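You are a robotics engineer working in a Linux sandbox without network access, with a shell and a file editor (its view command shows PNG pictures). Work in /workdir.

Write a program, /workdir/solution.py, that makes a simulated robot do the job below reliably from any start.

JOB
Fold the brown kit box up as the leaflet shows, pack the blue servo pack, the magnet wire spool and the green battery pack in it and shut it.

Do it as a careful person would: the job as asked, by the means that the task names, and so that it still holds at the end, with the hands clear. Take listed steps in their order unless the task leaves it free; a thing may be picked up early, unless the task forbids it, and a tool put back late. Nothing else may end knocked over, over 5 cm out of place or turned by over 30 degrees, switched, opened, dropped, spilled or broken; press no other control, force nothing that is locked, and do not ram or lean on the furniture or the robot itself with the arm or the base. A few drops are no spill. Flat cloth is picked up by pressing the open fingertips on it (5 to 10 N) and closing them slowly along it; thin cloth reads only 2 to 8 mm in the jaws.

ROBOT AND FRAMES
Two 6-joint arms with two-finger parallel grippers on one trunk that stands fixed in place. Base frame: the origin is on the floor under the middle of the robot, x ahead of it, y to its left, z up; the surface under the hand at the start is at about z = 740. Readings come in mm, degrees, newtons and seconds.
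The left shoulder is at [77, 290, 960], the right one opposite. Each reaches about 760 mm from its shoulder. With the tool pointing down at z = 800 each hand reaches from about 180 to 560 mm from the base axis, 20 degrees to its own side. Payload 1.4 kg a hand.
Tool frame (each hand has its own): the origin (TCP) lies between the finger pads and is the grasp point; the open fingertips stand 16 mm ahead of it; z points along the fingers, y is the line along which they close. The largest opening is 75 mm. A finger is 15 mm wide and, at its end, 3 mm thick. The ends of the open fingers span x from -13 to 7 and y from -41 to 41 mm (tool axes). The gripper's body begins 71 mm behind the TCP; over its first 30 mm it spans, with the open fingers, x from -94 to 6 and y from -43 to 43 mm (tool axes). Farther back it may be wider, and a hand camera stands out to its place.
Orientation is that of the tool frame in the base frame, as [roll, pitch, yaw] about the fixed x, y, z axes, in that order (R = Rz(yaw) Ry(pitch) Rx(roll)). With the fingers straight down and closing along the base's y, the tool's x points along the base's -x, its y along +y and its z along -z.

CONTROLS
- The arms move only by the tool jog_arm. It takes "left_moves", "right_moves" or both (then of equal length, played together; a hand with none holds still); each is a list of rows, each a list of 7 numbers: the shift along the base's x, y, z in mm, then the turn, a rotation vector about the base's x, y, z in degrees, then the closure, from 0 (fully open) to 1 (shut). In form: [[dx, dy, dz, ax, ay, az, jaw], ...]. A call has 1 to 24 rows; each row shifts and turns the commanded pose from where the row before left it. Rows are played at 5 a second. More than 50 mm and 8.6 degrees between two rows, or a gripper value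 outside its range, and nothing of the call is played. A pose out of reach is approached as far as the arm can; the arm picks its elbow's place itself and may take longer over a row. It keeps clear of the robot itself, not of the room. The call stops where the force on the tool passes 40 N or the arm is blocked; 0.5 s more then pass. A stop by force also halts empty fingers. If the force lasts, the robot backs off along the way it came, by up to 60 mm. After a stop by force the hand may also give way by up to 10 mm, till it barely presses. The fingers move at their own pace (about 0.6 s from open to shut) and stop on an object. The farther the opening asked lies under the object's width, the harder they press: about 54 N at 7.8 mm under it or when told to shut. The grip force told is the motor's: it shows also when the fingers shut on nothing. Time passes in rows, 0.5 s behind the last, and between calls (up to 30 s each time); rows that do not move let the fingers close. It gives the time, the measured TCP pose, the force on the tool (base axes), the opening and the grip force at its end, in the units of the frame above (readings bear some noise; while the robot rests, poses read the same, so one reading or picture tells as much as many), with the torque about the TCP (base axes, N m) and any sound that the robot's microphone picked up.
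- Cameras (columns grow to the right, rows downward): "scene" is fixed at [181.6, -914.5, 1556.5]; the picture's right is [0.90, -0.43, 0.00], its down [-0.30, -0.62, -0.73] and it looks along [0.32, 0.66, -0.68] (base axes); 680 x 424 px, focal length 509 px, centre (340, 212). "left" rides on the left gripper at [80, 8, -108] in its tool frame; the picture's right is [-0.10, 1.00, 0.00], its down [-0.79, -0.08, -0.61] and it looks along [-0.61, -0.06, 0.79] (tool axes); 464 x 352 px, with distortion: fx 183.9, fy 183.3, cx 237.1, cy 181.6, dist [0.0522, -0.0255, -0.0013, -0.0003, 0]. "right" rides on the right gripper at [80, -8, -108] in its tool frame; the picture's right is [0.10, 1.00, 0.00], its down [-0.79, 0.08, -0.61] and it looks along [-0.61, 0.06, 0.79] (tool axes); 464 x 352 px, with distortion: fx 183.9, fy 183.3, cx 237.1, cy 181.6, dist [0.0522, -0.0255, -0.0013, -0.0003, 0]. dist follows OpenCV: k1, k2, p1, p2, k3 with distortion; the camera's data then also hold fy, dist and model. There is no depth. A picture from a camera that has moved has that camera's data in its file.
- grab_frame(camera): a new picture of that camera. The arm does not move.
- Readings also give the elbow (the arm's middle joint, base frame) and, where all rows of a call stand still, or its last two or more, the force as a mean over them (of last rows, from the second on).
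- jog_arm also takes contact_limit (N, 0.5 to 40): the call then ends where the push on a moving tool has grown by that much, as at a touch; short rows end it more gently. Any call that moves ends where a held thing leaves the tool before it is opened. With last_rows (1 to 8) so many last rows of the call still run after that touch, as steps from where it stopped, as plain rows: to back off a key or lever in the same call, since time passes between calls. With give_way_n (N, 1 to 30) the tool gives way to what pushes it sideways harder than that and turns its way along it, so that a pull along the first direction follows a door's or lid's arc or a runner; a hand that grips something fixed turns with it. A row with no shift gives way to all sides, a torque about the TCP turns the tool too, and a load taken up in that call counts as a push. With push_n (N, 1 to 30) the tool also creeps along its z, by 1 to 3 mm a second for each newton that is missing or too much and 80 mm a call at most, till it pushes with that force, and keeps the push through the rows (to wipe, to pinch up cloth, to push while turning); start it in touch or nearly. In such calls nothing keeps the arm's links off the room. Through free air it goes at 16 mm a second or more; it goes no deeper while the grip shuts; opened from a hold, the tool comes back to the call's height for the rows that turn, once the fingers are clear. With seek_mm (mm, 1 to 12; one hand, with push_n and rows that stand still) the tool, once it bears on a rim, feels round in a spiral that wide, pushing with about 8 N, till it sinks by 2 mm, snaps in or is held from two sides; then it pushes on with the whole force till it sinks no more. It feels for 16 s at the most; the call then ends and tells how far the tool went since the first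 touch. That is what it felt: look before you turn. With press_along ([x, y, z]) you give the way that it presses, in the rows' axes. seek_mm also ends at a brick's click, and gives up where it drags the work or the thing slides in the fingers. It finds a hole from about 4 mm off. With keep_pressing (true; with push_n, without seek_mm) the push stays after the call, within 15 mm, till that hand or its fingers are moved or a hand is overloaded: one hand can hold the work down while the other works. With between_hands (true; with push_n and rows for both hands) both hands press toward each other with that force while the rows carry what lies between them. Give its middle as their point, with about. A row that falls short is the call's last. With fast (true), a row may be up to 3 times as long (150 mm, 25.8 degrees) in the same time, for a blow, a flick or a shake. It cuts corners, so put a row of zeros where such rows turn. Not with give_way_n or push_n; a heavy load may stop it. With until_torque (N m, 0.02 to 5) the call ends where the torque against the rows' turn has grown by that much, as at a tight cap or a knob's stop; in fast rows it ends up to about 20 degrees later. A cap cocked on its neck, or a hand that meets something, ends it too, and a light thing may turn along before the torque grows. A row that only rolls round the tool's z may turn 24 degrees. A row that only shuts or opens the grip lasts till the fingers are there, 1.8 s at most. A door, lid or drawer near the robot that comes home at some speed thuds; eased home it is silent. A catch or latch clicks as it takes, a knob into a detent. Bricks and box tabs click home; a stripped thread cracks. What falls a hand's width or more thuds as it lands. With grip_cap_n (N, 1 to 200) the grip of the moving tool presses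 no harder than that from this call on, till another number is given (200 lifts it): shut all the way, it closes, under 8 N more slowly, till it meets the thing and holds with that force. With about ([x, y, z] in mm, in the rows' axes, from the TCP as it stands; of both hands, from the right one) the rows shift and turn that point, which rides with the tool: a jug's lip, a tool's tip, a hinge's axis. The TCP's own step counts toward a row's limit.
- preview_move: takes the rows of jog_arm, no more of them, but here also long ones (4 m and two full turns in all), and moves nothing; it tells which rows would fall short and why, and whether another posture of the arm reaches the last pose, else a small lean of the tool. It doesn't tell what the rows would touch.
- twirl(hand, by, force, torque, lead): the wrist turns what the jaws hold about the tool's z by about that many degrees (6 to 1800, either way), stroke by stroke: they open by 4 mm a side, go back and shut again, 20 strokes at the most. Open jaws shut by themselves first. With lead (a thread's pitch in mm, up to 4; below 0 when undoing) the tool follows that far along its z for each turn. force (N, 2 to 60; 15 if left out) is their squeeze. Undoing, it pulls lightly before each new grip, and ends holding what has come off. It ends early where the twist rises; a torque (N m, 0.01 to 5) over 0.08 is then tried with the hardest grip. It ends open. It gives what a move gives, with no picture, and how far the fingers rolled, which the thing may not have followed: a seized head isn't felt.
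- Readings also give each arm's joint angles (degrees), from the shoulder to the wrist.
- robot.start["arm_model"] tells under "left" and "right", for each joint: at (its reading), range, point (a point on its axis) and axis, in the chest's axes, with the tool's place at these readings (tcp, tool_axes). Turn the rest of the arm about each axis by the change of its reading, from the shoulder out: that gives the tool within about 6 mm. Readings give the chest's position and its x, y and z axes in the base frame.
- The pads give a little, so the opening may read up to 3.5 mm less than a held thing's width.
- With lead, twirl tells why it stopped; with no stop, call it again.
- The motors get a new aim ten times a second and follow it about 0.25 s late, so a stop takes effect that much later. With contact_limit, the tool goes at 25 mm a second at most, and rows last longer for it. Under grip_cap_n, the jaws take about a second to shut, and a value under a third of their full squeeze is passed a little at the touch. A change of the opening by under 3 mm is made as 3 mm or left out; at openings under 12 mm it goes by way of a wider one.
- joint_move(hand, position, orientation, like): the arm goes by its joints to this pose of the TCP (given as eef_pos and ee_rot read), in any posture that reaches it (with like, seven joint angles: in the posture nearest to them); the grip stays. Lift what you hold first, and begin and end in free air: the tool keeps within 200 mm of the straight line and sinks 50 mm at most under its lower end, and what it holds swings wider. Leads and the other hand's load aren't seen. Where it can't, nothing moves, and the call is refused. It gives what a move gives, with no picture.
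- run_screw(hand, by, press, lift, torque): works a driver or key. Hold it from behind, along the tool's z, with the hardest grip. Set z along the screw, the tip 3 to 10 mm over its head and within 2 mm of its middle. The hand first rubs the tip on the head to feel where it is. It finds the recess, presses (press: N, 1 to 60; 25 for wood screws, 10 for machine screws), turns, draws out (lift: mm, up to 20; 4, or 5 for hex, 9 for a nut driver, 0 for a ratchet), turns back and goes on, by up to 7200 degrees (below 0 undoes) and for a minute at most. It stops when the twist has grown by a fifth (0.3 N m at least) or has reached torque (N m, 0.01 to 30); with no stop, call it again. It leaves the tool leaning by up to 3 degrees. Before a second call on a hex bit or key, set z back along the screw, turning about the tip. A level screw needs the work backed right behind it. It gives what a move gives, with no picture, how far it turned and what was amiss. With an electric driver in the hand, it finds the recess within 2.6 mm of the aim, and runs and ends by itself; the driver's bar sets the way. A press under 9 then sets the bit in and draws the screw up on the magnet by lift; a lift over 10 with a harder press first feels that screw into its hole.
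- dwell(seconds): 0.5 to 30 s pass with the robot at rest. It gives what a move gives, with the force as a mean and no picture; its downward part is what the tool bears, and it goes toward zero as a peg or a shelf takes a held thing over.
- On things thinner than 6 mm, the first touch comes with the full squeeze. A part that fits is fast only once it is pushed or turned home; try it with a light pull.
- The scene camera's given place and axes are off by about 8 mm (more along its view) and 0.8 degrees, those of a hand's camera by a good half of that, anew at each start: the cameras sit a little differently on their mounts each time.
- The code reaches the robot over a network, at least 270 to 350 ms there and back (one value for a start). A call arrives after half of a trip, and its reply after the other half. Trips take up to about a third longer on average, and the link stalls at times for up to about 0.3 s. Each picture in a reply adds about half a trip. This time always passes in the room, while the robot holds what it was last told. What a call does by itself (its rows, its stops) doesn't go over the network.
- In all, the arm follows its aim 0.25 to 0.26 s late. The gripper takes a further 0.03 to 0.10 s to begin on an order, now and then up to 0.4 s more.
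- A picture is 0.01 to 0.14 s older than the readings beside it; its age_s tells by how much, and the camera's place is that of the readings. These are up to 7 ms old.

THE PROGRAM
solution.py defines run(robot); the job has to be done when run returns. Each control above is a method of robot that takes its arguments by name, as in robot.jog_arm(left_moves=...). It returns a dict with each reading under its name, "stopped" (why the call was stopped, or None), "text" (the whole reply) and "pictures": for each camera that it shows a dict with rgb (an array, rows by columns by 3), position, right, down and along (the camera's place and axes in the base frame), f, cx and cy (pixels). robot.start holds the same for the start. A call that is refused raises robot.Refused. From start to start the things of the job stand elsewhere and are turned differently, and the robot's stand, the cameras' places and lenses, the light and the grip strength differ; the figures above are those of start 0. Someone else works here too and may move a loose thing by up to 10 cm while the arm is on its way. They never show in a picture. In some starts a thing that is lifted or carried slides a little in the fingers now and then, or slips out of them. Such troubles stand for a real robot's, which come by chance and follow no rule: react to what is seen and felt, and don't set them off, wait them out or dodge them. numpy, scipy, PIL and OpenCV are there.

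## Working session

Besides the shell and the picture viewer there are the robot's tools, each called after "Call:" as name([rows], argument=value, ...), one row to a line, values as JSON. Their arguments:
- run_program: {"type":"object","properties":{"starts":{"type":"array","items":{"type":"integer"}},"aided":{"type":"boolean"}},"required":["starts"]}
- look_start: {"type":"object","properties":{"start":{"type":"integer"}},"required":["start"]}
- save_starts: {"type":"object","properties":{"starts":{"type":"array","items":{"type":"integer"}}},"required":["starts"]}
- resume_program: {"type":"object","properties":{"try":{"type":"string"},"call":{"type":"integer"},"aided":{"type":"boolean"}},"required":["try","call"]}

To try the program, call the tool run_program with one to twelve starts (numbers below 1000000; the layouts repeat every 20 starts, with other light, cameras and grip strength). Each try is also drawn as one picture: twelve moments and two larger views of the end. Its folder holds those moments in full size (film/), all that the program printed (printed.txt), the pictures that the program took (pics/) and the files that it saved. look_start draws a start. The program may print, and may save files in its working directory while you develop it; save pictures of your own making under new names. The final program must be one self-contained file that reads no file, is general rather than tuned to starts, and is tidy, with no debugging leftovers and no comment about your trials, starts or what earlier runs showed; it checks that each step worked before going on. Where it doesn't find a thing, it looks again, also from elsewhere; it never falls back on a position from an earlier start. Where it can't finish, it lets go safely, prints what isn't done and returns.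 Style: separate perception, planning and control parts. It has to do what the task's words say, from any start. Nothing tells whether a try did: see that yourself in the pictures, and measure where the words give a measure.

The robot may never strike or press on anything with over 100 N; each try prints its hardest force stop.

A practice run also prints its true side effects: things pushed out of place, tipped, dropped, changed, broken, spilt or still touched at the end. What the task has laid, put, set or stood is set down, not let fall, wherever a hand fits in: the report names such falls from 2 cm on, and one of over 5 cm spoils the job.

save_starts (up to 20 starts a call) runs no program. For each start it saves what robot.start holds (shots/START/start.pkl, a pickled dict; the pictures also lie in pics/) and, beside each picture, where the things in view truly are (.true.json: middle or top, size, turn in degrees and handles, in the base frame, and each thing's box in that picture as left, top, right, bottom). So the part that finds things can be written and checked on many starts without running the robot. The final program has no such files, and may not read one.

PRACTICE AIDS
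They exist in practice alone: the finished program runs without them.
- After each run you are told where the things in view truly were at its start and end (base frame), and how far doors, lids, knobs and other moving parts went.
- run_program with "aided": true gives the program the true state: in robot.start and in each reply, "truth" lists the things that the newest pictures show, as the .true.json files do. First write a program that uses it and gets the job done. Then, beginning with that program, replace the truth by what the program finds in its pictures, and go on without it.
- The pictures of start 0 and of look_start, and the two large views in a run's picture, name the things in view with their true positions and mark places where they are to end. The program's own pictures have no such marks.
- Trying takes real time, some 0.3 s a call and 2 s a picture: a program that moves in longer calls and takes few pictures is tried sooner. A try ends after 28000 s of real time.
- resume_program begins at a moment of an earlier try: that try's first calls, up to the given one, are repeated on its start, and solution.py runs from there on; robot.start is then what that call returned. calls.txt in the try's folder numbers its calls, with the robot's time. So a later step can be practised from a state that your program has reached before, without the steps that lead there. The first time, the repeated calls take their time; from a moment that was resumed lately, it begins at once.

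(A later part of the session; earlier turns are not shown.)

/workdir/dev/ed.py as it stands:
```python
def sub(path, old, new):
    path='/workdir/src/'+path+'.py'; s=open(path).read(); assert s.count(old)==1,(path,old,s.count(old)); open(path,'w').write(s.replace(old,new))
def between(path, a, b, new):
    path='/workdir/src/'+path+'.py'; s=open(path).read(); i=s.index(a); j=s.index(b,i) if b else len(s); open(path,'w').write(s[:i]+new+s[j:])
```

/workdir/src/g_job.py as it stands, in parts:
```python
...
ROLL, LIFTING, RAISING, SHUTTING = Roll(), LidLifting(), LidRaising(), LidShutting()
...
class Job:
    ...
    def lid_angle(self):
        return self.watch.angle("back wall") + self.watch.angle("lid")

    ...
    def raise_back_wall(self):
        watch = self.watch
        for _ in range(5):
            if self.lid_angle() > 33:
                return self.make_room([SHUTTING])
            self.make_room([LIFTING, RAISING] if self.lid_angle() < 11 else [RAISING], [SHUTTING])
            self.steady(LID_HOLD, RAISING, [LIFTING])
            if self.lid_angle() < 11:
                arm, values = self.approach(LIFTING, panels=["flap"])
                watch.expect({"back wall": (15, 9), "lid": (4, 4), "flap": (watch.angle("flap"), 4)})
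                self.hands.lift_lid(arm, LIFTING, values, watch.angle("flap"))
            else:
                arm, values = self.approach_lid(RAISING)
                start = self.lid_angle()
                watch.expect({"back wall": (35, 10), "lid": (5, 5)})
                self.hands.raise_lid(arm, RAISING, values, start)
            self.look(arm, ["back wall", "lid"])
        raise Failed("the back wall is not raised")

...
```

Call:
run_program(starts=[12,15,17,18,3,6], aided=true)

```text
start 12: the program ran to its end; ended at 938 s after 429 calls; force stops 0; side effects: none; picture: runs/064_start12/film.png
truly, at the start (base frame, mm): brown kit box middle [298.0, 78.0, 741.0], turned -145.0 degrees; blue servo pack middle [551.0, 172.0, 752.0], turned 88.0 degrees; brown kit box inside top [299.0, 77.0, 743.0], turned -145.0 degrees; magnet wire spool middle [535.0, 24.0, 751.0], turned -67.0 degrees; green battery pack middle [553.0, -116.0, 751.0], turned 123.0 degrees; brown kit box right back ear middle [266.0, -65.0, 741.0], turned to 0.0 degrees (shut 90.0, open 0.0); brown kit box right lid wing middle [330.0, -139.0, 741.0], turned to 0.0 degrees (shut 90.0, open 0.0); brown kit box right side middle [209.0, 16.0, 741.0], turned to -0.0 degrees (shut 90.0, open 0.0); brown kit box back wall middle [355.0, -3.0, 741.0], turned to -0.0 degrees (shut 90.0, open 0.0); brown kit box lid middle [409.0, -80.0, 741.0], turned to 0.0 degrees (shut 90.0, open 0.0); brown kit box front wall middle [241.0, 160.0, 741.0], turned to -0.0 degrees (shut 90.0, open 0.0); brown kit box wall top middle [225.0, 183.0, 741.0], turned to -0.0 degrees (shut 90.0, open 0.0); brown kit box left front ear middle [329.0, 223.0, 741.0], turned to -0.0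 degrees (shut 90.0, open 0.0); brown kit box inner wall middle [209.0, 205.0, 741.0], turned to 0.0 degrees (shut 90.0, open 0.0); brown kit box left side middle [387.0, 140.0, 741.0], turned to -0.0 degrees (shut 90.0, open 0.0); brown kit box right front ear middle [151.0, 99.0, 741.0], turned to -0.0 degrees (shut 90.0, open 0.0)
truly, at the end (base frame, mm): brown kit box middle [394.0, 91.0, 742.0], turned 172.0 degrees; blue servo pack middle [551.0, 172.0, 752.0], turned 88.0 degrees; brown kit box inside top [394.0, 89.0, 743.0], turned 172.0 degrees; magnet wire spool middle [606.0, -34.0, 751.0], turned -57.0 degrees; green battery pack middle [555.0, -120.0, 751.0], turned 129.0 degrees; brown kit box left lid wing middle [445.0, -114.0, 760.0], turned to 97.0 degrees (shut 90.0, open 0.0); brown kit box lid middle [369.0, -101.0, 742.0], turned to 0.0 degrees (shut 90.0, open 0.0); brown kit box lid flap middle [358.0, -182.0, 757.0], turned to 49.8 degrees (shut 90.0, open 0.0); brown kit box left back ear middle [441.0, 10.0, 767.0], turned to 84.4 degrees (shut 90.0, open 0.0); brown kit box back wall middle [381.0, -7.0, 742.0], turned to -0.0 degrees (shut 90.0, open 0.0); brown kit box right lid wing middle [291.0, -94.0, 760.0], turned to 96.0 degrees (shut 90.0, open 0.0); red t-shirt middle [295.0, 402.0, 775.0], its own corners (two of the hem, then the upper outer ends) [[249.0, 396.0, 743.0], [290.0, 389.0, 741.0], [341.0, 330.0, 741.0], [275.0, 504.0, 741.0]], the middle of its top edge [348.0, 416.0, 747.0], 20% lying open; brown kit box right back ear middle [325.0, 24.0, 769.0], turned to 81.3 degrees (shut 90.0, open 0.0); brown kit box left side middle [478.0, 80.0, 766.0], turned to 87.4 degrees (shut 90.0, open 0.0); brown kit box inner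 wall middle [408.0, 197.0, 793.0], turned to 33.2 degrees (shut 90.0, open 0.0); brown kit box wall top middle [409.0, 208.0, 768.0], turned to 55.7 degrees (shut 90.0, open 0.0)
truly, parts that move: brown kit box right back ear turns from 90 (shut) to 0 (open) degrees: 0 at the start, -22.3 to 158.5 on the way, 81.3 at the end; brown kit box right lid wing turns from 90 (shut) to 0 (open) degrees: 0 at the start, 0 to 170 on the way, 96 at the end; brown kit box right side turns from 90 (shut) to 0 (open) degrees: -0 at the start, -0 to 146.6 on the way, 83.4 at the end; brown kit box back wall turns from 90 (shut) to 0 (open) degrees: -0 at the start, -1.2 to 0.3 on the way, -0 at the end; brown kit box lid turns from 90 (shut) to 0 (open) degrees: 0 at the start, -0.3 to 1.1 on the way, 0 at the end; brown kit box front wall turns from 90 (shut) to 0 (open) degrees: -0 at the start, -0.7 to 97.6 on the way, 26.9 at the end; brown kit box wall top turns from 90 (shut) to 0 (open) degrees: -0 at the start, -0.4 to 106.5 on the way, 55.7 at the end; brown kit box left front ear turns from 90 (shut) to 0 (open) degrees: -0 at the start, -29.2 to 154.2 on the way, 83.8 at the end

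start 15: the program ran to its end; ended at 823 s after 348 calls; force stops 2, the hardest at 40 N; side effects: none; picture: runs/064_start15/film.png
truly, at the start (base frame, mm): brown kit box middle [370.0, 62.0, 741.0], turned -179.0 degrees; blue servo pack middle [599.0, 108.0, 752.0], turned 80.0 degrees; brown kit box inside top [370.0, 60.0, 743.0], turned -179.0 degrees; magnet wire spool middle [598.0, -19.0, 751.0], turned 16.0 degrees; green battery pack middle [564.0, -115.0, 751.0], turned -117.0 degrees; brown kit box right lid wing middle [276.0, -137.0, 741.0], turned to 0.0 degrees (shut 90.0, open 0.0); brown kit box right front ear middle [259.0, 160.0, 741.0], turned to -0.0 degrees (shut 90.0, open 0.0); brown kit box front wall middle [368.0, 161.0, 741.0], turned to -0.0 degrees (shut 90.0, open 0.0); brown kit box lid middle [374.0, -132.0, 741.0], turned to 0.0 degrees (shut 90.0, open 0.0); brown kit box wall top middle [367.0, 189.0, 741.0], turned to -0.0 degrees (shut 90.0, open 0.0); brown kit box right side middle [261.0, 59.0, 741.0], turned to -0.0 degrees (shut 90.0, open 0.0); brown kit box right back ear middle [264.0, -39.0, 741.0], turned to 0.0 degrees (shut 90.0, open 0.0); brown kit box inner wall middle [367.0, 216.0, 741.0], turned to 0.0 degrees (shut 90.0, open 0.0); brown kit box back wall middle [372.0, -38.0, 741.0], turned to -0.0 degrees (shut 90.0, open 0.0); brown kit box lid flap middle [376.0, -221.0, 741.0], turned to 0.0 degrees (shut 90.0, open 0.0); brown kit box left lid wing middle [472.0, -133.0, 741.0], turned to 0.0 degrees (shut 90.0, open 0.0)
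truly, at the end (base frame, mm): brown kit box middle [383.0, 87.0, 742.0], turned 173.0 degrees; blue servo pack middle [599.0, 108.0, 752.0], turned 80.0 degrees; brown kit box inside top [383.0, 85.0, 743.0], turned 173.0 degrees; magnet wire spool middle [598.0, -19.0, 751.0], turned 16.0 degrees; green battery pack middle [564.0, -115.0, 751.0], turned -117.0 degrees; brown kit box left lid wing middle [436.0, -117.0, 760.0], turned to 97.5 degrees (shut 90.0, open 0.0); brown kit box lid middle [360.0, -105.0, 742.0], turned to -0.0 degrees (shut 90.0, open 0.0); brown kit box lid flap middle [350.0, -188.0, 756.0], turned to 46.3 degrees (shut 90.0, open 0.0); brown kit box left back ear middle [433.0, 6.0, 769.0], turned to 83.5 degrees (shut 90.0, open 0.0); brown kit box back wall middle [371.0, -12.0, 742.0], turned to -0.0 degrees (shut 90.0, open 0.0); brown kit box right lid wing middle [280.0, -98.0, 760.0], turned to 88.7 degrees (shut 90.0, open 0.0); red t-shirt middle [345.0, 401.0, 775.0], its own corners (two of the hem, then the upper outer ends) [[300.0, 396.0, 743.0], [340.0, 389.0, 741.0], [391.0, 329.0, 741.0], [325.0, 503.0, 741.0]], the middle of its top edge [398.0, 416.0, 747.0], 20% lying open; brown kit box right back ear middle [317.0, 21.0, 767.0], turned to 84.9 degrees (shut 90.0, open 0.0); brown kit box left side middle [469.0, 76.0, 766.0], turned to 82.6 degrees (shut 90.0, open 0.0); brown kit box inner wall middle [395.0, 187.0, 810.0], turned to 1.2 degrees (shut 90.0, open 0.0); brown kit box wall top middle [395.0, 191.0, 783.0], turned to 48.0 degrees (shut 90.0, open 0.0)
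truly, parts that move: brown kit box right lid wing turns from 90 (shut) to 0 (open) degrees: 0 at the start, 0 to 159.6 on the way, 88.7 at the end; brown kit box right front ear turns from 90 (shut) to 0 (open) degrees: -0 at the start, -28.3 to 158.3 on the way, 85.4 at the end; brown kit box front wall turns from 90 (shut) to 0 (open) degrees: -0 at the start, -2.7 to 92.2 on the way, 51.8 at the end; brown kit box lid turns from 90 (shut) to 0 (open) degrees: 0 at the start, -0.2 to 2.1 on the way, -0 at the end; brown kit box wall top turns from 90 (shut) to 0 (open) degrees: -0 at the start, -0.6 to 85.5 on the way, 48 at the end; brown kit box right side turns from 90 (shut) to 0 (open) degrees: -0 at the start, -0 to 148.9 on the way, 87.2 at the end; brown kit box right back ear turns from 90 (shut) to 0 (open) degrees: 0 at the start, -28.5 to 157.3 on the way, 84.9 at the end; brown kit box inner wall turns from 90 (shut) to 0 (open) degrees: 0 at the start, 0 to 14.6 on the way, 1.2 at the end

start 17: the program ran to its end; ended at 655 s after 294 calls; force stops 0; side effects: none; picture: runs/064_start17/film.png
truly, at the start (base frame, mm): brown kit box middle [336.0, 55.0, 741.0], turned -176.0 degrees; blue servo pack middle [580.0, 123.0, 752.0], turned 176.0 degrees; brown kit box inside top [336.0, 53.0, 743.0], turned -176.0 degrees; magnet wire spool middle [584.0, 33.0, 751.0], turned 9.0 degrees; green battery pack middle [589.0, -62.0, 751.0], turned -92.0 degrees; blue tray middle [329.0, -570.0, 757.0], turned -90.0 degrees; folded blue t-shirt middle [396.0, -350.0, 771.0], turned -89.0 degrees; folded blue t-shirt middle [399.0, -346.0, 750.0], turned -91.0 degrees; brown kit box inner wall middle [326.0, 209.0, 741.0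], turned to 0.0 degrees (shut 90.0, open 0.0); brown kit box wall top middle [328.0, 182.0, 741.0], turned to -0.0 degrees (shut 90.0, open 0.0); brown kit box front wall middle [329.0, 154.0, 741.0], turned to -0.0 degrees (shut 90.0, open 0.0); brown kit box left front ear middle [438.0, 162.0, 741.0], turned to -0.0 degrees (shut 90.0, open 0.0); red t-shirt middle [345.0, 402.0, 775.0], its own corners (two of the hem, then the upper outer ends) [[300.0, 396.0, 743.0], [340.0, 389.0, 741.0], [391.0, 329.0, 741.0], [325.0, 503.0, 741.0]], the middle of its top edge [399.0, 416.0, 747.0], 20% lying open; yellow tray middle [532.0, -570.0, 755.0], turned -90.0 degrees; brown kit box right front ear middle [221.0, 148.0, 741.0], turned to -0.0 degrees (shut 90.0, open 0.0); brown kit box left side middle [444.0, 62.0, 741.0], turned to -0.0 degrees (shut 90.0, open 0.0)
truly, at the end (base frame, mm): brown kit box middle [387.0, 84.0, 742.0], turned 161.0 degrees; blue servo pack middle [580.0, 123.0, 752.0], turned 176.0 degrees; brown kit box inside top [386.0, 83.0, 743.0], turned 161.0 degrees; magnet wire spool middle [584.0, 33.0, 751.0], turned 9.0 degrees; green battery pack middle [589.0, -62.0, 751.0], turned -92.0 degrees; folded blue t-shirt middle [396.0, -350.0, 771.0], turned -88.0 degrees; folded blue t-shirt middle [399.0, -346.0, 750.0], turned -90.0 degrees; brown kit box inner wall middle [414.0, 166.0, 809.0], turned to -0.8 degrees (shut 90.0, open 0.0); brown kit box right back ear middle [302.0, 35.0, 773.0], turned to 84.8 degrees (shut 90.0, open 0.0); brown kit box lid flap middle [298.0, -178.0, 756.0], turned to 45.6 degrees (shut 90.0, open 0.0); brown kit box right side middle [300.0, 113.0, 765.0], turned to 73.9 degrees (shut 90.0,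 open 0.0); brown kit box left back ear middle [425.0, -6.0, 773.0], turned to 85.7 degrees (shut 90.0, open 0.0); brown kit box right front ear middle [348.0, 167.0, 773.0], turned to 100.0 degrees (shut 90.0, open 0.0); brown kit box wall top middle [418.0, 179.0, 786.0], turned to 63.6 degrees (shut 90.0, open 0.0); brown kit box left front ear middle [469.0, 126.0, 774.0], turned to 100.2 degrees (shut 90.0, open 0.0); brown kit box left side middle [473.0, 55.0, 765.0], turned to 71.7 degrees (shut 90.0, open 0.0)
truly, parts that move: brown kit box inner wall turns from 90 (shut) to 0 (open) degrees: 0 at the start, -15.8 to 11.1 on the way, -0.8 at the end; brown kit box wall top turns from 90 (shut) to 0 (open) degrees: -0 at the start, -0.4 to 118.6 on the way, 63.6 at the end; brown kit box front wall turns from 90 (shut) to 0 (open) degrees: -0 at the start, -0.2 to 121.4 on the way, 56.7 at the end; brown kit box left front ear turns from 90 (shut) to 0 (open) degrees: -0 at the start, -29.6 to 170.4 on the way, 100.2 at the end; brown kit box right front ear turns from 90 (shut) to 0 (open) degrees: -0 at the start, -21.7 to 170.4 on the way, 100 at the end; brown kit box left side turns from 90 (shut) to 0 (open) degrees: -0 at the start, -0 to 149.3 on the way, 71.7 at the end; brown kit box lid flap turns from 90 (shut) to 0 (open) degrees: 0 at the start, 0 to 88.7 on the way, 45.6 at the end; brown kit box right lid wing turns from 90 (shut) to 0 (open) degrees: 0 at the start, 0 to 0.4 on the way, 0.4 at the end

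start 18: the program ran to its end; ended at 902 s after 419 calls; force stops 0; side effects: none; picture: runs/064_start18/film.png
truly, at the start (base frame, mm): brown kit box middle [295.0, -95.0, 741.0], turned -161.0 degrees; blue servo pack middle [525.0, -1.0, 752.0], turned -90.0 degrees; brown kit box inside top [296.0, -97.0, 743.0], turned -161.0 degrees; magnet wire spool middle [513.0, -101.0, 751.0], turned 90.0 degrees; green battery pack middle [550.0, -216.0, 751.0], turned 132.0 degrees; brown kit box back wall middle [328.0, -189.0, 741.0], turned to -0.0 degrees (shut 90.0, open 0.0); brown kit box lid middle [358.0, -278.0, 741.0], turned to 0.0 degrees (shut 90.0, open 0.0); brown kit box wall top middle [254.0, 25.0, 741.0], turned to -0.0 degrees (shut 90.0, open 0.0); brown kit box inner wall middle [245.0, 51.0, 741.0], turned to 0.0 degrees (shut 90.0, open 0.0); brown kit box front wall middle [263.0, -2.0, 741.0], turned to -0.0 degrees (shut 90.0, open 0.0); brown kit box right back ear middle [225.0, -224.0, 741.0], turned to 0.0 degrees (shut 90.0, open 0.0); brown kit box right lid wing middle [267.0, -313.0, 741.0], turned to 0.0 degrees (shut 90.0, open 0.0); brown kit box left front ear middle [365.0, 35.0, 741.0], turned to -0.0 degrees (shut 90.0, open 0.0); brown kit box left lid wing middle [452.0, -249.0, 741.0], turned to 0.0 degrees (shut 90.0, open 0.0); brown kit box left back ear middle [430.0, -153.0, 741.0], turned to 0.0 degrees (shut 90.0, open 0.0); brown kit box lid flap middle [388.0, -363.0, 741.0], turned to 0.0 degrees (shut 90.0, open 0.0)
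truly, at the end (base frame, mm): brown kit box middle [403.0, -2.0, 742.0], turned 164.0 degrees; blue servo pack middle [525.0, -1.0, 752.0], turned -91.0 degrees; brown kit box inside top [403.0, -3.0, 743.0], turned 164.0 degrees; magnet wire spool middle [513.0, -101.0, 751.0], turned 90.0 degrees; green battery pack middle [550.0, -216.0, 751.0], turned 132.0 degrees; brown kit box left lid wing middle [422.0, -212.0, 760.0], turned to 97.7 degrees (shut 90.0, open 0.0); brown kit box lid middle [349.0, -187.0, 742.0], turned to 0.0 degrees (shut 90.0, open 0.0); brown kit box lid flap middle [325.0, -268.0, 755.0], turned to 42.2 degrees (shut 90.0, open 0.0); brown kit box left back ear middle [438.0, -89.0, 767.0], turned to 83.4 degrees (shut 90.0, open 0.0); brown kit box back wall middle [375.0, -97.0, 742.0], turned to -0.0 degrees (shut 90.0, open 0.0); brown kit box right lid wing middle [274.0, -168.0, 760.0], turned to 96.9 degrees (shut 90.0, open 0.0); red t-shirt middle [295.0, 251.0, 775.0], its own corners (two of the hem, then the upper outer ends) [[250.0, 246.0, 743.0], [290.0, 239.0, 741.0], [341.0, 179.0, 741.0], [275.0, 353.0, 741.0]], the middle of its top edge [349.0, 266.0, 747.0], 20% lying open; brown kit box right back ear middle [325.0, -58.0, 768.0], turned to 81.0 degrees (shut 90.0, open 0.0); brown kit box left side middle [485.0, -26.0, 766.0], turned to 86.9 degrees (shut 90.0, open 0.0); brown kit box right side middle [321.0, 22.0, 766.0], turned to 85.2 degrees (shut 90.0, open 0.0); brown kit box left front ear middle [478.0, 52.0, 768.0], turned to 86.6 degrees (shut 90.0, open 0.0)
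truly, parts that move: brown kit box back wall turns from 90 (shut) to 0 (open) degrees: -0 at the start, -1.7 to 0.9 on the way, -0 at the end; brown kit box lid turns from 90 (shut) to 0 (open) degrees: 0 at the start, -0.7 to 2.1 on the way, 0 at the end; brown kit box wall top turns from 90 (shut) to 0 (open) degrees: -0 at the start, -0.5 to 90.2 on the way, 48.9 at the end; brown kit box inner wall turns from 90 (shut) to 0 (open) degrees: 0 at the start, 0 to 89.7 on the way, 46.8 at the end; brown kit box front wall turns from 90 (shut) to 0 (open) degrees: -0 at the start, -1.2 to 91.6 on the way, 16.5 at the end; brown kit box right back ear turns from 90 (shut) to 0 (open) degrees: 0 at the start, -24.5 to 157.4 on the way, 81 at the end; brown kit box right lid wing turns from 90 (shut) to 0 (open) degrees: 0 at the start, 0 to 172 on the way, 96.9 at the end; brown kit box left front ear turns from 90 (shut) to 0 (open) degrees: -0 at the start, -29.7 to 153.7 on the way, 86.6 at the end

start 3: the program ran to its end; ended at 718 s after 307 calls; force stops 0; side effects: none; picture: runs/064_start3/film.png
truly, at the start (base frame, mm): brown kit box middle [342.0, 32.0, 741.0], turned 155.0 degrees; blue servo pack middle [526.0, 123.0, 752.0], turned 157.0 degrees; brown kit box inside top [341.0, 31.0, 743.0], turned 155.0 degrees; magnet wire spool middle [520.0, -8.0, 751.0], turned -102.0 degrees; green battery pack middle [545.0, -137.0, 751.0], turned -77.0 degrees; brown kit box back wall middle [300.0, -58.0, 741.0], turned to -0.0 degrees (shut 90.0, open 0.0); brown kit box lid middle [261.0, -143.0, 741.0], turned to 0.0 degrees (shut 90.0, open 0.0); brown kit box left back ear middle [399.0, -103.0, 741.0], turned to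 0.0 degrees (shut 90.0, open 0.0); brown kit box left lid wing middle [349.0, -187.0, 741.0], turned to 0.0 degrees (shut 90.0, open 0.0); brown kit box right back ear middle [202.0, -12.0, 741.0], turned to 0.0 degrees (shut 90.0, open 0.0); brown kit box right lid wing middle [171.0, -105.0, 741.0], turned to 0.0 degrees (shut 90.0, open 0.0); brown kit box left side middle [441.0, -13.0, 741.0], turned to -0.0 degrees (shut 90.0, open 0.0); brown kit box lid flap middle [224.0, -224.0, 741.0], turned to 0.0 degrees (shut 90.0, open 0.0); brown kit box right front ear middle [286.0, 169.0, 741.0], turned to -0.0 degrees (shut 90.0, open 0.0); brown kit box right side middle [243.0, 78.0, 741.0], turned to -0.0 degrees (shut 90.0, open 0.0); brown kit box front wall middle [384.0, 123.0, 741.0], turned to -0.0 degrees (shut 90.0, open 0.0)
truly, at the end (base frame, mm): brown kit box middle [335.0, -29.0, 742.0], turned 170.0 degrees; blue servo pack middle [531.0, 123.0, 752.0], turned 155.0 degrees; brown kit box inside top [334.0, -31.0, 743.0], turned 170.0 degrees; magnet wire spool middle [522.0, -7.0, 751.0], turned -101.0 degrees; green battery pack middle [545.0, -137.0, 751.0], turned -77.0 degrees; brown kit box left lid wing middle [378.0, -236.0, 760.0], turned to 93.9 degrees (shut 90.0, open 0.0); brown kit box lid middle [301.0, -220.0, 742.0], turned to 0.0 degrees (shut 90.0, open 0.0); brown kit box lid flap middle [286.0, -305.0, 752.0], turned to 32.8 degrees (shut 90.0, open 0.0); brown kit box left back ear middle [380.0, -113.0, 769.0], turned to 83.3 degrees (shut 90.0, open 0.0); brown kit box back wall middle [317.0, -127.0, 742.0], turned to -0.0 degrees (shut 90.0, open 0.0); red t-shirt middle [295.0, 352.0, 775.0], its own corners (two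 of the hem, then the upper outer ends) [[249.0, 346.0, 743.0], [290.0, 339.0, 741.0], [341.0, 279.0, 741.0], [275.0, 453.0, 741.0]], the middle of its top edge [349.0, 366.0, 747.0], 21% lying open; brown kit box right lid wing middle [224.0, -209.0, 760.0], turned to 96.9 degrees (shut 90.0, open 0.0); brown kit box right back ear middle [263.0, -92.0, 769.0], turned to 84.4 degrees (shut 90.0, open 0.0); folded blue t-shirt middle [349.0, -434.0, 771.0], turned -89.0 degrees; brown kit box left side middle [420.0, -44.0, 766.0], turned to 84.4 degrees (shut 90.0, open 0.0); folded blue t-shirt middle [354.0, -434.0, 750.0], turned -89.0 degrees
truly, parts that move: brown kit box back wall turns from 90 (shut) to 0 (open) degrees: -0 at the start, -0.9 to 1.8 on the way, -0 at the end; brown kit box lid turns from 90 (shut) to 0 (open) degrees: 0 at the start, -0.2 to 0.4 on the way, 0 at the end; brown kit box left back ear turns from 90 (shut) to 0 (open) degrees: 0 at the start, -26.3 to 155.8 on the way, 83.3 at the end; brown kit box left lid wing turns from 90 (shut) to 0 (open) degrees: 0 at the start, 0 to 165.2 on the way, 93.9 at the end; brown kit box right back ear turns from 90 (shut) to 0 (open) degrees: 0 at the start, -31.7 to 157.3 on the way, 84.4 at the end; brown kit box right lid wing turns from 90 (shut) to 0 (open) degrees: 0 at the start, 0 to 170.2 on the way, 96.9 at the end; brown kit box left side turns from 90 (shut) to 0 (open) degrees: -0 at the start, -0 to 148 on the way, 84.4 at the end; brown kit box lid flap turns from 90 (shut) to 0 (open) degrees: 0 at the start, 0 to 88.2 on the way, 32.8 at the end

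start 6: the program ran to its end; ended at 661 s after 288 calls; force stops 0; side effects: kit box inner is still touched; picture: runs/064_start6/film.png
truly, at the start (base frame, mm): brown kit box middle [327.0, -20.0, 741.0], turned -177.0 degrees; blue servo pack middle [599.0, 72.0, 752.0], turned -62.0 degrees; brown kit box inside top [327.0, -22.0, 743.0], turned -177.0 degrees; magnet wire spool middle [586.0, -22.0, 751.0], turned 109.0 degrees; green battery pack middle [574.0, -161.0, 751.0], turned 86.0 degrees; brown kit box lid middle [338.0, -213.0, 741.0], turned to 0.0 degrees (shut 90.0, open 0.0); brown kit box back wall middle [332.0, -119.0, 741.0], turned to -0.0 degrees (shut 90.0, open 0.0); brown kit box left lid wing middle [436.0, -211.0, 741.0], turned to 0.0 degrees (shut 90.0, open 0.0); brown kit box right lid wing middle [240.0, -221.0, 741.0], turned to 0.0 degrees (shut 90.0, open 0.0); brown kit box left back ear middle [441.0, -113.0, 741.0], turned to 0.0 degrees (shut 90.0, open 0.0); brown kit box inner wall middle [318.0, 134.0, 741.0], turned to 0.0 degrees (shut 90.0, open 0.0); brown kit box lid flap middle [342.0, -302.0, 741.0], turned to 0.0 degrees (shut 90.0, open 0.0); brown kit box wall top middle [320.0, 107.0, 741.0], turned to -0.0 degrees (shut 90.0, open 0.0); brown kit box right back ear middle [224.0, -125.0, 741.0], turned to 0.0 degrees (shut 90.0, open 0.0); brown kit box front wall middle [321.0, 79.0, 741.0], turned to -0.0 degrees (shut 90.0, open 0.0); red t-shirt middle [345.0, 301.0, 775.0], its own corners (two of the hem, then the upper outer ends) [[300.0, 296.0, 743.0], [340.0, 289.0, 741.0], [391.0, 229.0, 741.0], [325.0, 403.0, 741.0]], the middle of its top edge [399.0, 316.0, 747.0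], 20% lying open
truly, at the end (base frame, mm): brown kit box middle [458.0, 50.0, 741.0], turned -171.0 degrees; blue servo pack middle [599.0, 72.0, 752.0], turned -62.0 degrees; brown kit box inside top [458.0, 48.0, 743.0], turned -171.0 degrees; magnet wire spool middle [589.0, -13.0, 751.0], turned 105.0 degrees; green battery pack middle [662.0, -61.0, 751.0], turned 70.0 degrees; brown kit box inner wall middle [447.0, 114.0, 817.0], turned to 1.6 degrees (shut 90.0, open 0.0); brown kit box right front ear middle [387.0, 108.0, 771.0], turned to 94.2 degrees (shut 90.0, open 0.0); brown kit box wall top middle [445.0, 128.0, 793.0], turned to 36.9 degrees (shut 90.0, open 0.0); brown kit box right side middle [370.0, 35.0, 766.0], turned to 79.3 degrees (shut 90.0, open 0.0); brown kit box front wall middle [445.0, 126.0, 766.0], turned to 82.7 degrees (shut 90.0, open 0.0); brown kit box right back ear middle [409.0, -34.0, 771.0], turned to 84.0 degrees (shut 90.0, open 0.0); brown kit box left front ear middle [506.0, 128.0, 771.0], turned to 94.2 degrees (shut 90.0, open 0.0); brown kit box left side middle [545.0, 64.0, 766.0], turned to 78.8 degrees (shut 90.0, open 0.0); brown kit box left back ear middle [531.0, -13.0, 771.0], turned to 84.1 degrees (shut 90.0, open 0.0); brown kit box back wall middle [474.0, -48.0, 741.0], turned to 0.0 degrees (shut 90.0, open 0.0); folded blue t-shirt middle [399.0, -472.0, 771.0], turned -90.0 degrees
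truly, parts that move: brown kit box lid turns from 90 (shut) to 0 (open) degrees: 0 at the start, -0.2 to 1.1 on the way, 0.9 at the end; brown kit box back wall turns from 90 (shut) to 0 (open) degrees: -0 at the start, -1.4 to 1 on the way, 0 at the end; brown kit box left lid wing turns from 90 (shut) to 0 (open) degrees: 0 at the start, 0 to 172 on the way, 97.3 at the end; brown kit box right lid wing turns from 90 (shut) to 0 (open) degrees: 0 at the start, 0 to 0.4 on the way, 0.4 at the end; brown kit box left back ear turns from 90 (shut) to 0 (open) degrees: 0 at the start, -28.8 to 142.4 on the way, 84.1 at the end; brown kit box inner wall turns from 90 (shut) to 0 (open) degrees: 0 at the start, -0.2 to 13.7 on the way, 1.6 at the end; brown kit box lid flap turns from 90 (shut) to 0 (open) degrees: 0 at the start, 0 to 89.2 on the way, 44.7 at the end; brown kit box wall top turns from 90 (shut) to 0 (open) degrees: -0 at the start, -0.3 to 71.5 on the way, 36.9 at the end
```

```bash
cd /workdir; cat > /tmp/e.py <<'EOF'
exec(open('/workdir/dev/ed.py').read())
s=open('/workdir/src/g_job.py').read()
if '[self.lid_angle() >= 11:]' in s: sub('g_job','[LIFTING, RAISING][self.lid_angle() >= 11:], [SHUTTING])','[LIFTING, RAISING] if self.lid_angle() < 11 else [RAISING], [SHUTTING])')
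EOF
python /tmp/e.py; for s in 12 15 17 18 3 6; do echo "== $s"; python dev/lv.py 64 $s | awk '/snapshot 2/{f=1} /snapshot 3/{f=0} f' | grep -v PRESS_DOWN | cut -c1-150; done
```

```text
== 12
161 == snapshot 2
161 station (349,87,-4) -> (340,50,-11) -7>24 1s
163 TOW  l ['far side', (87.0), 180] -0 0 r24 |l fs 91/88
172 PEEL  l 0 -9 -3 r11 |l fw -0/0 wt 0/0(5) |r wt 2/0(4)
183 PEEL  l 0 -8 -3 r12 |l fw 12/14 wt 1/0(5) |l wt 0/0(4)
188 ROLL_OVER  l 0 -4 -1 r13 12 -0 |l m0.76/52 NONET(359,67,-9) fw 12/87(5) wt 0/44(5) iw -1/3(5) fs 91/78 ffe 85/94 ns 87/78 nfe 86/94 |l fw 54/56 wt
225 ROLL_OVER  l 0 -9 2 r20 56 40 |l fw 57/60 wt 48/58(6) iw 53/37(8)
245 station (351,70,-10) -> (367,45,-12) 6>24 1s
247 NOTE [('right hand out of reach, approached as far as the arm can', 'row 15 (row 15: joint 4 at its end (1 is at the shoulder); short b |l wt 45/5
249 TOW  l ['far side', (89.0), 180] -0 0 r24 |l wt 44/56(4) iw 49/37(4) fs 91/88 ffe 87/86(8) nfe 88/85(8) |r wt 44/56 iw 48/37 ffe 85/86 nfe 91/85
259 ROLL_OVER  l 0 -0 1 r24 57 83 |l fw 39/35 wt 42/59(11) iw 55/38(9) |l wt 40/56(10) iw 58/37(9)
277 ROLL_OVER  l 0 -2 2 r24 38 91 |l fw 41/35 wt 41/62(12) iw 54/38(9) |l wt 36/56(9) iw 56/35(8)
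296 ROLL_OVER  l 0 -4 5 r24 36 85 |l fw 41/34 wt 39/65(4) iw 59/38(4) |l wt 38/62(4) iw 59/37
315 ROLL_OVER  l 0 -4 5 r24 39 90 |l fw 41/34 wt 42/64(12) iw 57/38(9) |l wt 36/62(9) iw 57/37(8)
334 ROLL_OVER  l 0 -2 9 r24 37 86 |l fw 34/27 wt 32/56(4) iw 53/33
351 FAILED rolling the front wall over the front wall's tabs are not in their slots
351 LETGO
== 15
184 == snapshot 2
184 station (355,75,4) -> (381,68,-13) -37>24 1s
186 TOW  l ['far side', (85.0), 180] -0 0 r24 |l fs 90/83
195 PEEL  l 0 -1 -6 r9 |l fw 10/8 wt 2/8(5) |r wt 4/8(4)
206 ROLL_OVER  l 0 -3 -4 r10 10 3 |l fw 90/82(0) wt 83/54(0) iw 96/1(0)
== 17
157 == snapshot 2
157 station (362,89,-1) -> (375,79,-16) -59>24 1s
159 TOW  l ['far side', (88.0), 180] -0 0 r24 |l fs 91/86
168 PEEL  l 0 -10 -6 r7 |l fw 13/15 wt 2/1(5) |r wt 3/0(4)
179 ROLL_OVER  l 0 -10 -5 r5 14 1 |l m0.61/50 (364,101,-14)T(383,84,-16) fw 90/82(0) wt 83/68(0) iw 96/-0(0) fs 90/68(0) ffe 90/104(0) ns 90/68(0) nfe
== 18
167 == snapshot 2
167 station (365,-43,-8) -> (347,-105,-9) -10>24 1s
170 TOW  r ['far side', (90.0), 0] -0 0 r24 |r fs 92/88
178 PEEL  l 0 -0 -0 r24 |l fw 9/11 wt 1/0(5) |l wt 1/0(4)
183 PEEL  l 0 -0 -0 r24 |l fw 20/22 wt 3/1(5) |l wt 2/1(4)
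188 ROLL_OVER  l 0 -0 -0 r24 20 2 |l fw 52/52 wt 45/45(11) iw 50/47(10) ffe 100/88 nfe 103/86 |l wt 43/45(8) iw 46/47(8) ffe 100/88 nfe 103/86
216 ROLL_OVER  l 0 -0 -0 r24 52 83 |l fw 46/20 wt 28/49(11) iw 20/47(12) |l fw 45/20 wt 22/49(8) iw 14/47(9)
234 ROLL_OVER  l 0 -0 -0 r24 45 34 |l fw 30/27(4) wt 40/49(12) iw 52/47(9) |l wt 46/49(6) iw 60/47(8)
257 ROLL_OVER  l 0 -0 -0 r24 26 99 |l fw 26/16(4) wt 28/49(11) iw 55/47(9) |l fw 21/16 wt 31/49(8) iw 61/47(7) |l wt 33/49(6) iw 68/47(5)
278 ROLL_OVER  l 0 0 -0 r24 19 93 |l fw 19/16(4) wt 31/49(4) iw 63/47(4) |l wt 34/49(4) iw 67/47
299 ROLL_OVER  l 0 -0 -0 r24 18 93 |l fw 25/16(5) wt 36/49(11) iw 49/47(9) |l fw 20/16 wt 38/49(8) iw 55/47(6) |l wt 41/49(6) iw 61/47(5)
322 ROLL_OVER  l 0 0 1 r24 18 95 |l fw 25/16(5) wt 35/49(12) iw 49/47(9) |l fw 19/16 wt 37/49(8) iw 57/47(6)
343 FAILED rolling the front wall over the front wall's tabs are not in their slots
343 LETGO
== 3
143 == snapshot 2
143 station (357,44,4) -> (384,9,3) -13>24 1s
145 TOW  l ['near side', (86.0), 0] -0 0 r24 |l ns 88/87
154 PEEL  l 0 -3 4 r24 |l fw 10/12 wt 0/0(5) |l wt -1/0(4)
159 ROLL_OVER  l 0 -0 4 r24 11 -1 |l m0.72/54 (367,13,3)T(391,-2,0) fw 90/90(0) wt 83/52(0) iw 96/-0(0) fs 90/66(0) ffe 90/108(0) ns 90/65(0) nfe 90/1
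== 6
149 == snapshot 2
149 station (368,19,9) -> (397,-23,-9) -59>24 1s
151 TOW  l ['near side', (85.0), 0] -0 0 r24 |l ns 85/86
160 PEEL  l 0 -5 2 r21 |l fw 9/10 wt 1/1(5) |l wt 0/1(4)
165 PEEL  l 0 -4 2 r21 |l fw 20/20 wt 2/2(5) |l wt 2/2(4)
170 ROLL_OVER  l 0 -4 3 r22 20 2 |l m0.76/47 (374,-12,-5)T(395,-25,-10) fw 90/94(0) wt 83/35(0) iw 96/-0(0) fs 90/60(0) ffe 90/107(0) ns 90/60(0) nfe 
```

```bash
cd /workdir; python dev/rp.py 64 18 189 214 fw,wt,iw,fs,ffe | cut -c1-150; echo;  python dev/rp.py 64 6 171 196 fw,wt,iw,fs,ffe | cut -c1-150
```

```text
189 l n10 [-5 152 21][-5 152 21] z[-2 -42] w0/0 G0 F[1 1 2] (368,-98,-8) iw=1 wt=1 fw=22 fs=87 ffe=88  
190 l n2 [-5 148 28][-5 150 27] z[-2 -42] w2/2 G0 F[2 1 -3] (368,-98,-8) iw=1 wt=1 fw=25 fs=87 ffe=88  
191 l n2 [-5 140 42][-5 143 39] z[-2 -42] w4/5 G0 F[-0 2 -3] (368,-98,-8) iw=2 wt=2 fw=33 ffe=88 fs=87  
192 l n2 [-4 130 53][-4 135 49] z[-1 -42] w6/7 G0 F[-1 2 -4] (368,-98,-8) iw=3 wt=4 fw=40 ffe=88 fs=87  
193 l n2 [-5 119 64][-4 127 57] z[-2 -42] w10/9 G0 F[0 1 -2] (368,-98,-8) iw=5 wt=6 fw=46 ffe=88 fs=87  
194 l n2 [-5 111 70][-5 119 62] z[-2 -42] w11/11 G0 F[3 2 -2] (368,-98,-8) iw=5 wt=6 fw=53 ffe=88 fs=87  
195 l n2 [-5 102 73][-5 114 61] z[-2 -43] w17/17 G0 F[0 3 -1] (368,-98,-8) iw=5 wt=5 fw=60 ffe=88 fs=87  
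196 l n2 [-6 92 76][-5 109 60] z[-2 -43] w24/25 G0 F[-2 4 -1] (368,-98,-8) iw=4 wt=5 fw=69 ffe=88 fs=87  
197 l n2 [-7 81 79][-6 105 57] z[-1 -42] w32/32 G0 F[-5 4 2] (368,-98,-8) iw=4 wt=5 fw=76 ffe=88 fs=87  
198 l n2 [-7 72 77][-6 101 51] z[-2 -42] w38/38 G0 F[-2 4 3] (368,-98,-8) iw=4 wt=5 fw=83 ffe=89 fs=87  
199 l n2 [-9 64 71][-8 95 44] z[-2 -41] w41/41 G0 F[-5 4 2] (368,-98,-8) wt=4 iw=4 fw=90 ffe=90 fs=87  
200 l n2 [-9 63 67][-8 97 38] z[-2 -40] w44/45 G0 F[-5 6 3] (368,-98,-8) wt=6 iw=4 fw=91 ffe=90 fs=87  
201 l n2 [-8 60 65][-8 95 38] z[-1 -38] w44/45 G0 F[-6 8 4] (368,-98,-8) wt=11 iw=6 fw=91 ffe=105 fs=87  
202 l n2 [-8 56 64][-8 92 38] z[-1 -36] w44/45 G0 F[-5 12 7] (368,-98,-8) wt=21 iw=8 fw=92 ffe=117 fs=87  
203 l n2 [-8 50 60][-8 87 37] z[-2 -31] w44/44 G0 F[-5 12 5] (368,-98,-8) wt=51 fw=92 iw=8 ffe=118 fs=87  
204 l n2 [-9 29 61][-7 68 40] z[-1 -27] w44/42 G0 F[-4 6 4] (368,-98,-8) wt=66 iw=11 fw=91 ffe=114 fs=87  
205 l n2 [-9 27 55][-8 62 42] z[-1 -21] w38/39 G3 F[-5 7 6] (368,-98,-8) wt=65 iw=23 fw=91 ffe=108 fs=87  
206 l n2 [-9 28 51][-7 63 43] z[-0 -13] w36/36 G3 F[-5 7 7] (368,-98,-8) wt=63 iw=35 fw=91 ffe=103 fs=87  
207 l n2 [-9 30 47][-8 63 42] z[-0 -9] w33/31 G6 F[-5 8 9] (368,-98,-8) wt=59 iw=48 fw=91 ffe=100 fs=87  
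208 l n2 [-9 35 43][-8 63 42] z[0 -4] w28/27 G4 F[-6 7 10] (368,-98,-8) wt=67 iw=50 fw=91 ffe=97 fs=88  
209 l n2 [-8 40 38][-8 63 37] z[0 -1] w23/22 G6 F[-5 6 9] (368,-98,-8) wt=80 iw=55 fw=91 ffe=93 fs=88  
210 l n2 [-8 48 33][-8 64 33] z[0 -0] w16/16 G8 F[0 1 10] (368,-98,-8) wt=83 iw=74 fw=90 ffe=92 fs=89  
211 l n2 [-7 50 33][-7 64 33] z[0 -1] w14/10 G16 F[-0 0 8] (368,-98,-8) wt=82 iw=81 fw=90 ffe=92 fs=89  
212 l n3 [-7 51 33][-7 64 33] z[-0 -1] w12/0 G48 F[2 1 8] (368,-98,-8) wt=77 iw=90 fw=91 ffe=92 fs=89  
213 l n10 [-5 49 74][-4 72 74] z[0 -0] w23/24 G0 F[-1 -0 -2] (368,-98,-8) iw=47 wt=45 fw=52 ffe=88 fs=88  

171 l n10 [-12 168 18][-12 168 18] z[-3 -42] w0/0 G10 F[5 -0 -1] (395,-25,-10) iw=1 wt=2 fw=20 ffe=84 fs=85  
172 l n2 [-12 164 29][-12 166 28] z[-3 -42] w2/2 G0 F[5 2 -2] (395,-25,-10) iw=1 wt=2 fw=26 ffe=84 fs=85  
173 l n2 [-12 157 41][-12 160 39] z[-3 -42] w4/5 G0 F[4 2 -3] (395,-25,-10) iw=2 wt=4 fw=33 ffe=84 fs=85  
174 l n2 [-12 149 51][-12 153 48] z[-3 -42] w6/7 G0 F[5 3 -2] (395,-25,-10) iw=3 wt=5 fw=38 ffe=84 fs=85  
175 l n2 [-11 139 61][-11 146 55] z[-3 -42] w10/9 G0 F[5 3 -2] (395,-25,-10) iw=5 wt=7 fw=45 ffe=84 fs=85  
176 l n2 [-10 130 67][-11 139 60] z[-2 -42] w11/11 G0 F[4 3 -2] (395,-25,-10) iw=5 wt=7 fw=51 ffe=84 fs=85  
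177 l n2 [-10 122 72][-10 134 60] z[-2 -42] w17/17 G0 F[5 4 -1] (395,-25,-10) iw=5 wt=7 fw=58 ffe=84 fs=85  
178 l n2 [-10 111 74][-10 129 58] z[-3 -42] w25/25 G0 F[4 3 -1] (395,-25,-10) iw=4 wt=6 fw=66 ffe=86 fs=84  
179 l n2 [-9 101 76][-10 125 55] z[-2 -42] w32/32 G0 F[4 4 -0] (395,-25,-10) iw=4 wt=6 fw=74 ffe=87 fs=84  
180 l n2 [-8 91 76][-9 119 51] z[-2 -42] w38/38 G0 F[3 2 0] (395,-25,-10) iw=4 wt=6 fw=81 ffe=88 fs=84  
181 l n2 [-8 80 75][-9 111 47] z[-2 -42] w42/41 G0 F[1 2 2] (395,-25,-10) iw=4 wt=6 fw=90 ffe=90 fs=84  
182 l n2 [-8 77 71][-9 110 41] z[-2 -42] w44/45 G0 F[-0 5 3] (395,-25,-10) wt=10 iw=6 fw=91 ffe=91 fs=84  
183 l n2 [-7 75 66][-9 110 37] z[-2 -39] w44/45 G0 F[-4 6 5] (395,-25,-10) wt=13 iw=7 fw=92 ffe=106 fs=83  
184 l n2 [-4 73 63][-5 108 37] z[-2 -37] w44/45 G0 F[-5 9 6] (395,-25,-10) wt=15 iw=7 fw=94 ffe=121 fs=81  
185 l n2 [-4 61 62][-5 98 37] z[-2 -33] w44/44 G0 F[-2 8 6] (395,-25,-10) wt=16 fw=104 iw=7 ffe=149 fs=70  
186 l n2 [-4 55 58][-5 92 40] z[-2 -27] w41/42 G0 F[-2 7 7] (395,-25,-10) wt=27 fw=108 iw=8 ffe=152 fs=66  
187 l n2 [-3 52 56][-4 88 44] z[-2 -20] w38/39 G0 F[-4 7 8] (395,-25,-10) wt=28 iw=8 fw=111 ffe=152 fs=61  
188 l n2 [-3 47 53][-4 81 44] z[-2 -13] w35/36 G0 F[-4 6 9] (395,-25,-10) wt=36 iw=8 fw=116 ffe=156 fs=56  
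189 l n2 [-3 44 49][-4 76 44] z[-1 -10] w32/31 G0 F[-4 4 10] (395,-25,-10) wt=41 iw=8 fw=120 ffe=158 fs=51  
190 l n2 [-3 42 46][-4 71 43] z[-2 -6] w29/27 G0 F[-4 4 10] (395,-25,-10) wt=49 iw=8 fw=122 ffe=159 fs=48  
191 l n2 [-3 42 43][-4 64 41] z[-2 -5] w22/22 G0 F[-4 1 11] (395,-25,-10) wt=55 iw=8 fw=123 ffe=159 fs=45  
192 l n2 [-2 44 39][-2 61 38] z[-1 -5] w17/16 G4 F[1 -3 14] (395,-25,-10) wt=67 iw=7 fw=124 ffe=156 fs=42  
193 l n2 [-2 48 39][-2 59 38] z[-1 -5] w12/10 G12 F[2 -4 14] (395,-25,-10) wt=72 fw=125 iw=2 ffe=157 fs=39  
194 l n3 [-2 56 42][-2 56 42] z[-1 -5] w0/0 G39 F[1 -4 14] (395,-25,-10) wt=41 iw=-0 fw=126 ffe=152 fs=39  
195 l n10 [-10 67 76][-10 91 76] z[-3 -0] w24/24 G0 F[-1 1 -2] (395,-25,-10) iw=-0 wt=35 fw=94 ffe=108 fs=59  
```

```bash
cd /workdir; python dev/lv.py 64 18 189 214 v | cut -c1-75; python dev/lv.py 64 6 171 196 v | cut -c1-75
```

```text
189 l g[-0 166 20] e[-1 -2 1] F[1 1 2] w0/0 nbe=85 fbe=84 fw=22 ns=85 fs=87
190 l g[-0 160 32] e[-1 -1 -5] F[2 1 -3] w2/2 nbe=85 fbe=84 fw=25 ns=85 fs=
191 l g[-0 153 43] e[-1 -2 -2] F[-0 2 -3] w4/5 iw=2 wt=2 nbe=85 fbe=84 fw=3
192 l g[-0 144 53] e[-0 -2 -1] F[-1 2 -4] w6/7 iw=3 wt=4 nbe=85 fbe=84 fw=4
193 l g[-0 133 62] e[0 -2 1] F[0 1 -2] w10/9 iw=5 wt=6 nbe=85 fw=46 fbe=84 
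194 l g[-0 124 68] e[0 -2 1] F[3 2 -2] w11/11 iw=5 wt=6 nbe=85 fw=53 fbe=84
195 l g[-0 114 72] e[-0 -2 -0] F[-0 3 -1] w17/17 iw=5 wt=5 nbe=85 fw=60 fbe
196 l g[-0 104 75] e[-0 -2 -0] F[-2 4 -2] w24/25 iw=4 wt=5 nbe=85 fw=69 fbe
197 l g[-0 94 77] e[-1 -2 1] F[-6 4 2] w32/32 iw=4 wt=5 nbe=85 fw=76 fbe=84
198 l g[-0 84 77] e[-1 -0 -1] F[-2 4 3] w38/38 iw=4 wt=5 nbe=85 fw=83 fbe=8
199 l g[-0 74 76] e[-2 1 -5] F[-5 4 2] w41/41 wt=4 iw=4 fw=90 nbe=85 ffe=90
200 l g[-0 65 73] e[-2 8 -7] F[-5 6 3] w44/45 wt=6 iw=4 fw=91 nbe=85 ffe=90
201 l g[-0 58 69] e[-1 13 -5] F[-6 8 4] w44/45 wt=11 iw=6 fw=91 nbe=85 ffe=
202 l g[-0 52 64] e[-1 15 -1] F[-5 12 7] w44/45 wt=21 iw=8 fw=92 nbe=85 fbe
203 l g[-0 49 58] e[-1 12 1] F[-6 12 5] w44/44 wt=51 fw=92 iw=8 nbe=85 ffe=
204 l g[-0 47 52] e[-1 -7 7] F[-4 5 4] w44/42 wt=66 iw=11 fw=91 nbe=85 ffe=
205 l g[-0 47 46] e[-2 -10 9] F[-5 7 6] w38/39 wt=65 iw=23 fw=91 nbe=85 ffe
206 l g[-0 49 39] e[-1 -10 10] F[-5 7 7] w36/36 wt=63 iw=35 fw=91 nbe=85 ff
207 l g[-0 51 34] e[-2 -8 12] F[-5 7 9] w33/31 wt=59 iw=48 fw=91 nbe=85 ffe
208 l g[-0 53 29] e[-2 -6 13] F[-6 7 10] w28/27 wt=67 iw=50 fw=91 nbe=85 ff
209 l g[-0 57 25] e[-2 -5 11] F[-5 6 10] w23/22 wt=80 iw=55 fw=91 nbe=85 ff
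210 l g[-0 62 22] e[-1 -2 10] F[0 1 10] w16/16 wt=83 iw=74 fw=90 nbe=85 ffe
211 l g[-0 67 21] e[-1 -3 11] F[-0 0 8] w14/10 wt=82 iw=81 fw=90 nbe=85 ffe
212 l g[-0 67 21] e[-1 -3 12] F[2 1 8] w12/0 wt=77 iw=90 fw=91 nbe=85 ffe=9
213 l g[-0 67 72] e[2 0 1] F[-1 -0 -2] w23/24 iw=47 nbe=85 wt=45 fw=52 fbe=
  File "<string>", line 100, in run
  File "solution.py", line 4, in main
    steps_from(job)
    ~~~~~~~~~~^^^^^
  File "<string>", line 87, in steps_from
  File "<string>", line 2330, in persist
  File "<string>", line 2234, in raise_back_wall
TypeError: slice indices must be integers or None or have an __index__ meth


171 l g[-4 166 20] e[-3 -5 -3] F[5 -0 -1] w0/0 wt=2 nbe=85 fw=20 fbe=85 ns=
172 l g[-4 160 32] e[-3 -4 -3] F[5 2 -2] w2/2 wt=2 nbe=85 fw=26 fbe=85 ns=8
173 l g[-4 153 43] e[-3 -3 -2] F[4 2 -3] w4/5 iw=2 wt=4 nbe=85 fw=33 fbe=85
174 l g[-4 144 53] e[-3 -2 -2] F[5 3 -2] w6/7 iw=3 wt=5 nbe=85 fw=38 fbe=85
175 l g[-4 133 62] e[-2 -2 -1] F[5 3 -2] w10/9 iw=5 wt=7 nbe=85 fw=45 fbe=8
176 l g[-4 124 68] e[-1 -1 -0] F[4 3 -2] w11/11 iw=5 wt=7 nbe=85 fw=51 fbe=
177 l g[-4 114 72] e[-1 -0 -1] F[5 3 -1] w17/17 iw=5 wt=7 nbe=85 fw=58 fbe=
178 l g[-4 104 75] e[-1 -1 -1] F[4 2 -1] w25/25 iw=4 wt=6 nbe=85 fw=66 fbe=
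179 l g[-4 94 77] e[-1 -0 -1] F[5 3 -0] w32/32 iw=4 wt=6 nbe=85 fw=74 fbe=8
180 l g[-4 84 77] e[-0 -0 -1] F[3 2 0] w38/38 iw=4 wt=6 nbe=85 fw=81 fbe=85
181 l g[-4 74 76] e[-1 -2 -1] F[1 2 2] w42/41 iw=4 wt=6 nbe=85 fw=90 nfe=90
182 l g[-4 65 73] e[-0 4 -2] F[-0 5 3] w44/45 wt=10 iw=6 fw=91 nbe=85 ffe=9
183 l g[-4 58 69] e[1 9 -3] F[-4 6 5] w44/45 wt=13 iw=7 fw=92 nbe=85 ffe=10
184 l g[-4 52 64] e[4 13 -1] F[-5 9 6] w44/45 wt=15 iw=7 fw=94 nbe=85 ffe=1
185 l g[-4 49 58] e[4 5 3] F[-2 8 6] w44/44 wt=16 fw=104 iw=7 nbe=85 fbe=85
186 l g[-4 47 52] e[4 0 6] F[-2 7 7] w41/42 wt=27 fw=108 iw=8 nbe=85 fbe=85
187 l g[-4 47 46] e[4 -3 11] F[-4 7 8] w38/39 wt=28 iw=8 fw=111 nbe=85 ffe=
188 l g[-4 49 39] e[4 -10 13] F[-4 6 9] w35/36 wt=36 iw=8 fw=116 nbe=85 ffe
189 l g[-4 51 34] e[4 -14 15] F[-4 4 10] w32/31 wt=41 iw=8 fw=120 nbe=85 ff
190 l g[-4 53 29] e[4 -17 16] F[-4 4 10] w29/27 wt=49 iw=8 fw=122 nbe=85 ff
191 l g[-4 57 25] e[4 -22 17] F[-4 1 11] w22/22 wt=55 iw=8 fw=123 nbe=85 ff
192 l g[-4 62 22] e[5 -25 17] F[1 -3 14] w17/16 wt=67 iw=7 fw=124 nbe=85 ff
193 l g[-4 67 21] e[6 -26 18] F[2 -4 14] w12/10 wt=72 fw=125 nbe=85 ffe=157
194 l g[-4 67 21] e[6 -24 21] F[1 -4 14] w0/0 wt=41 fw=126 nbe=85 ffe=152 n
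195 l g[-4 67 72] e[-2 -0 4] F[-0 1 -2] w24/24 wt=35 fw=94 nbe=85 nfe=108 f
  File "<string>", line 100, in run
  File "solution.py", line 4, in main
    steps_from(job)
    ~~~~~~~~~~^^^^^
  File "<string>", line 87, in steps_from
  File "<string>", line 2330, in persist
  File "<string>", line 2234, in raise_back_wall
TypeError: slice indices must be integers or None or have an __index__ meth
```

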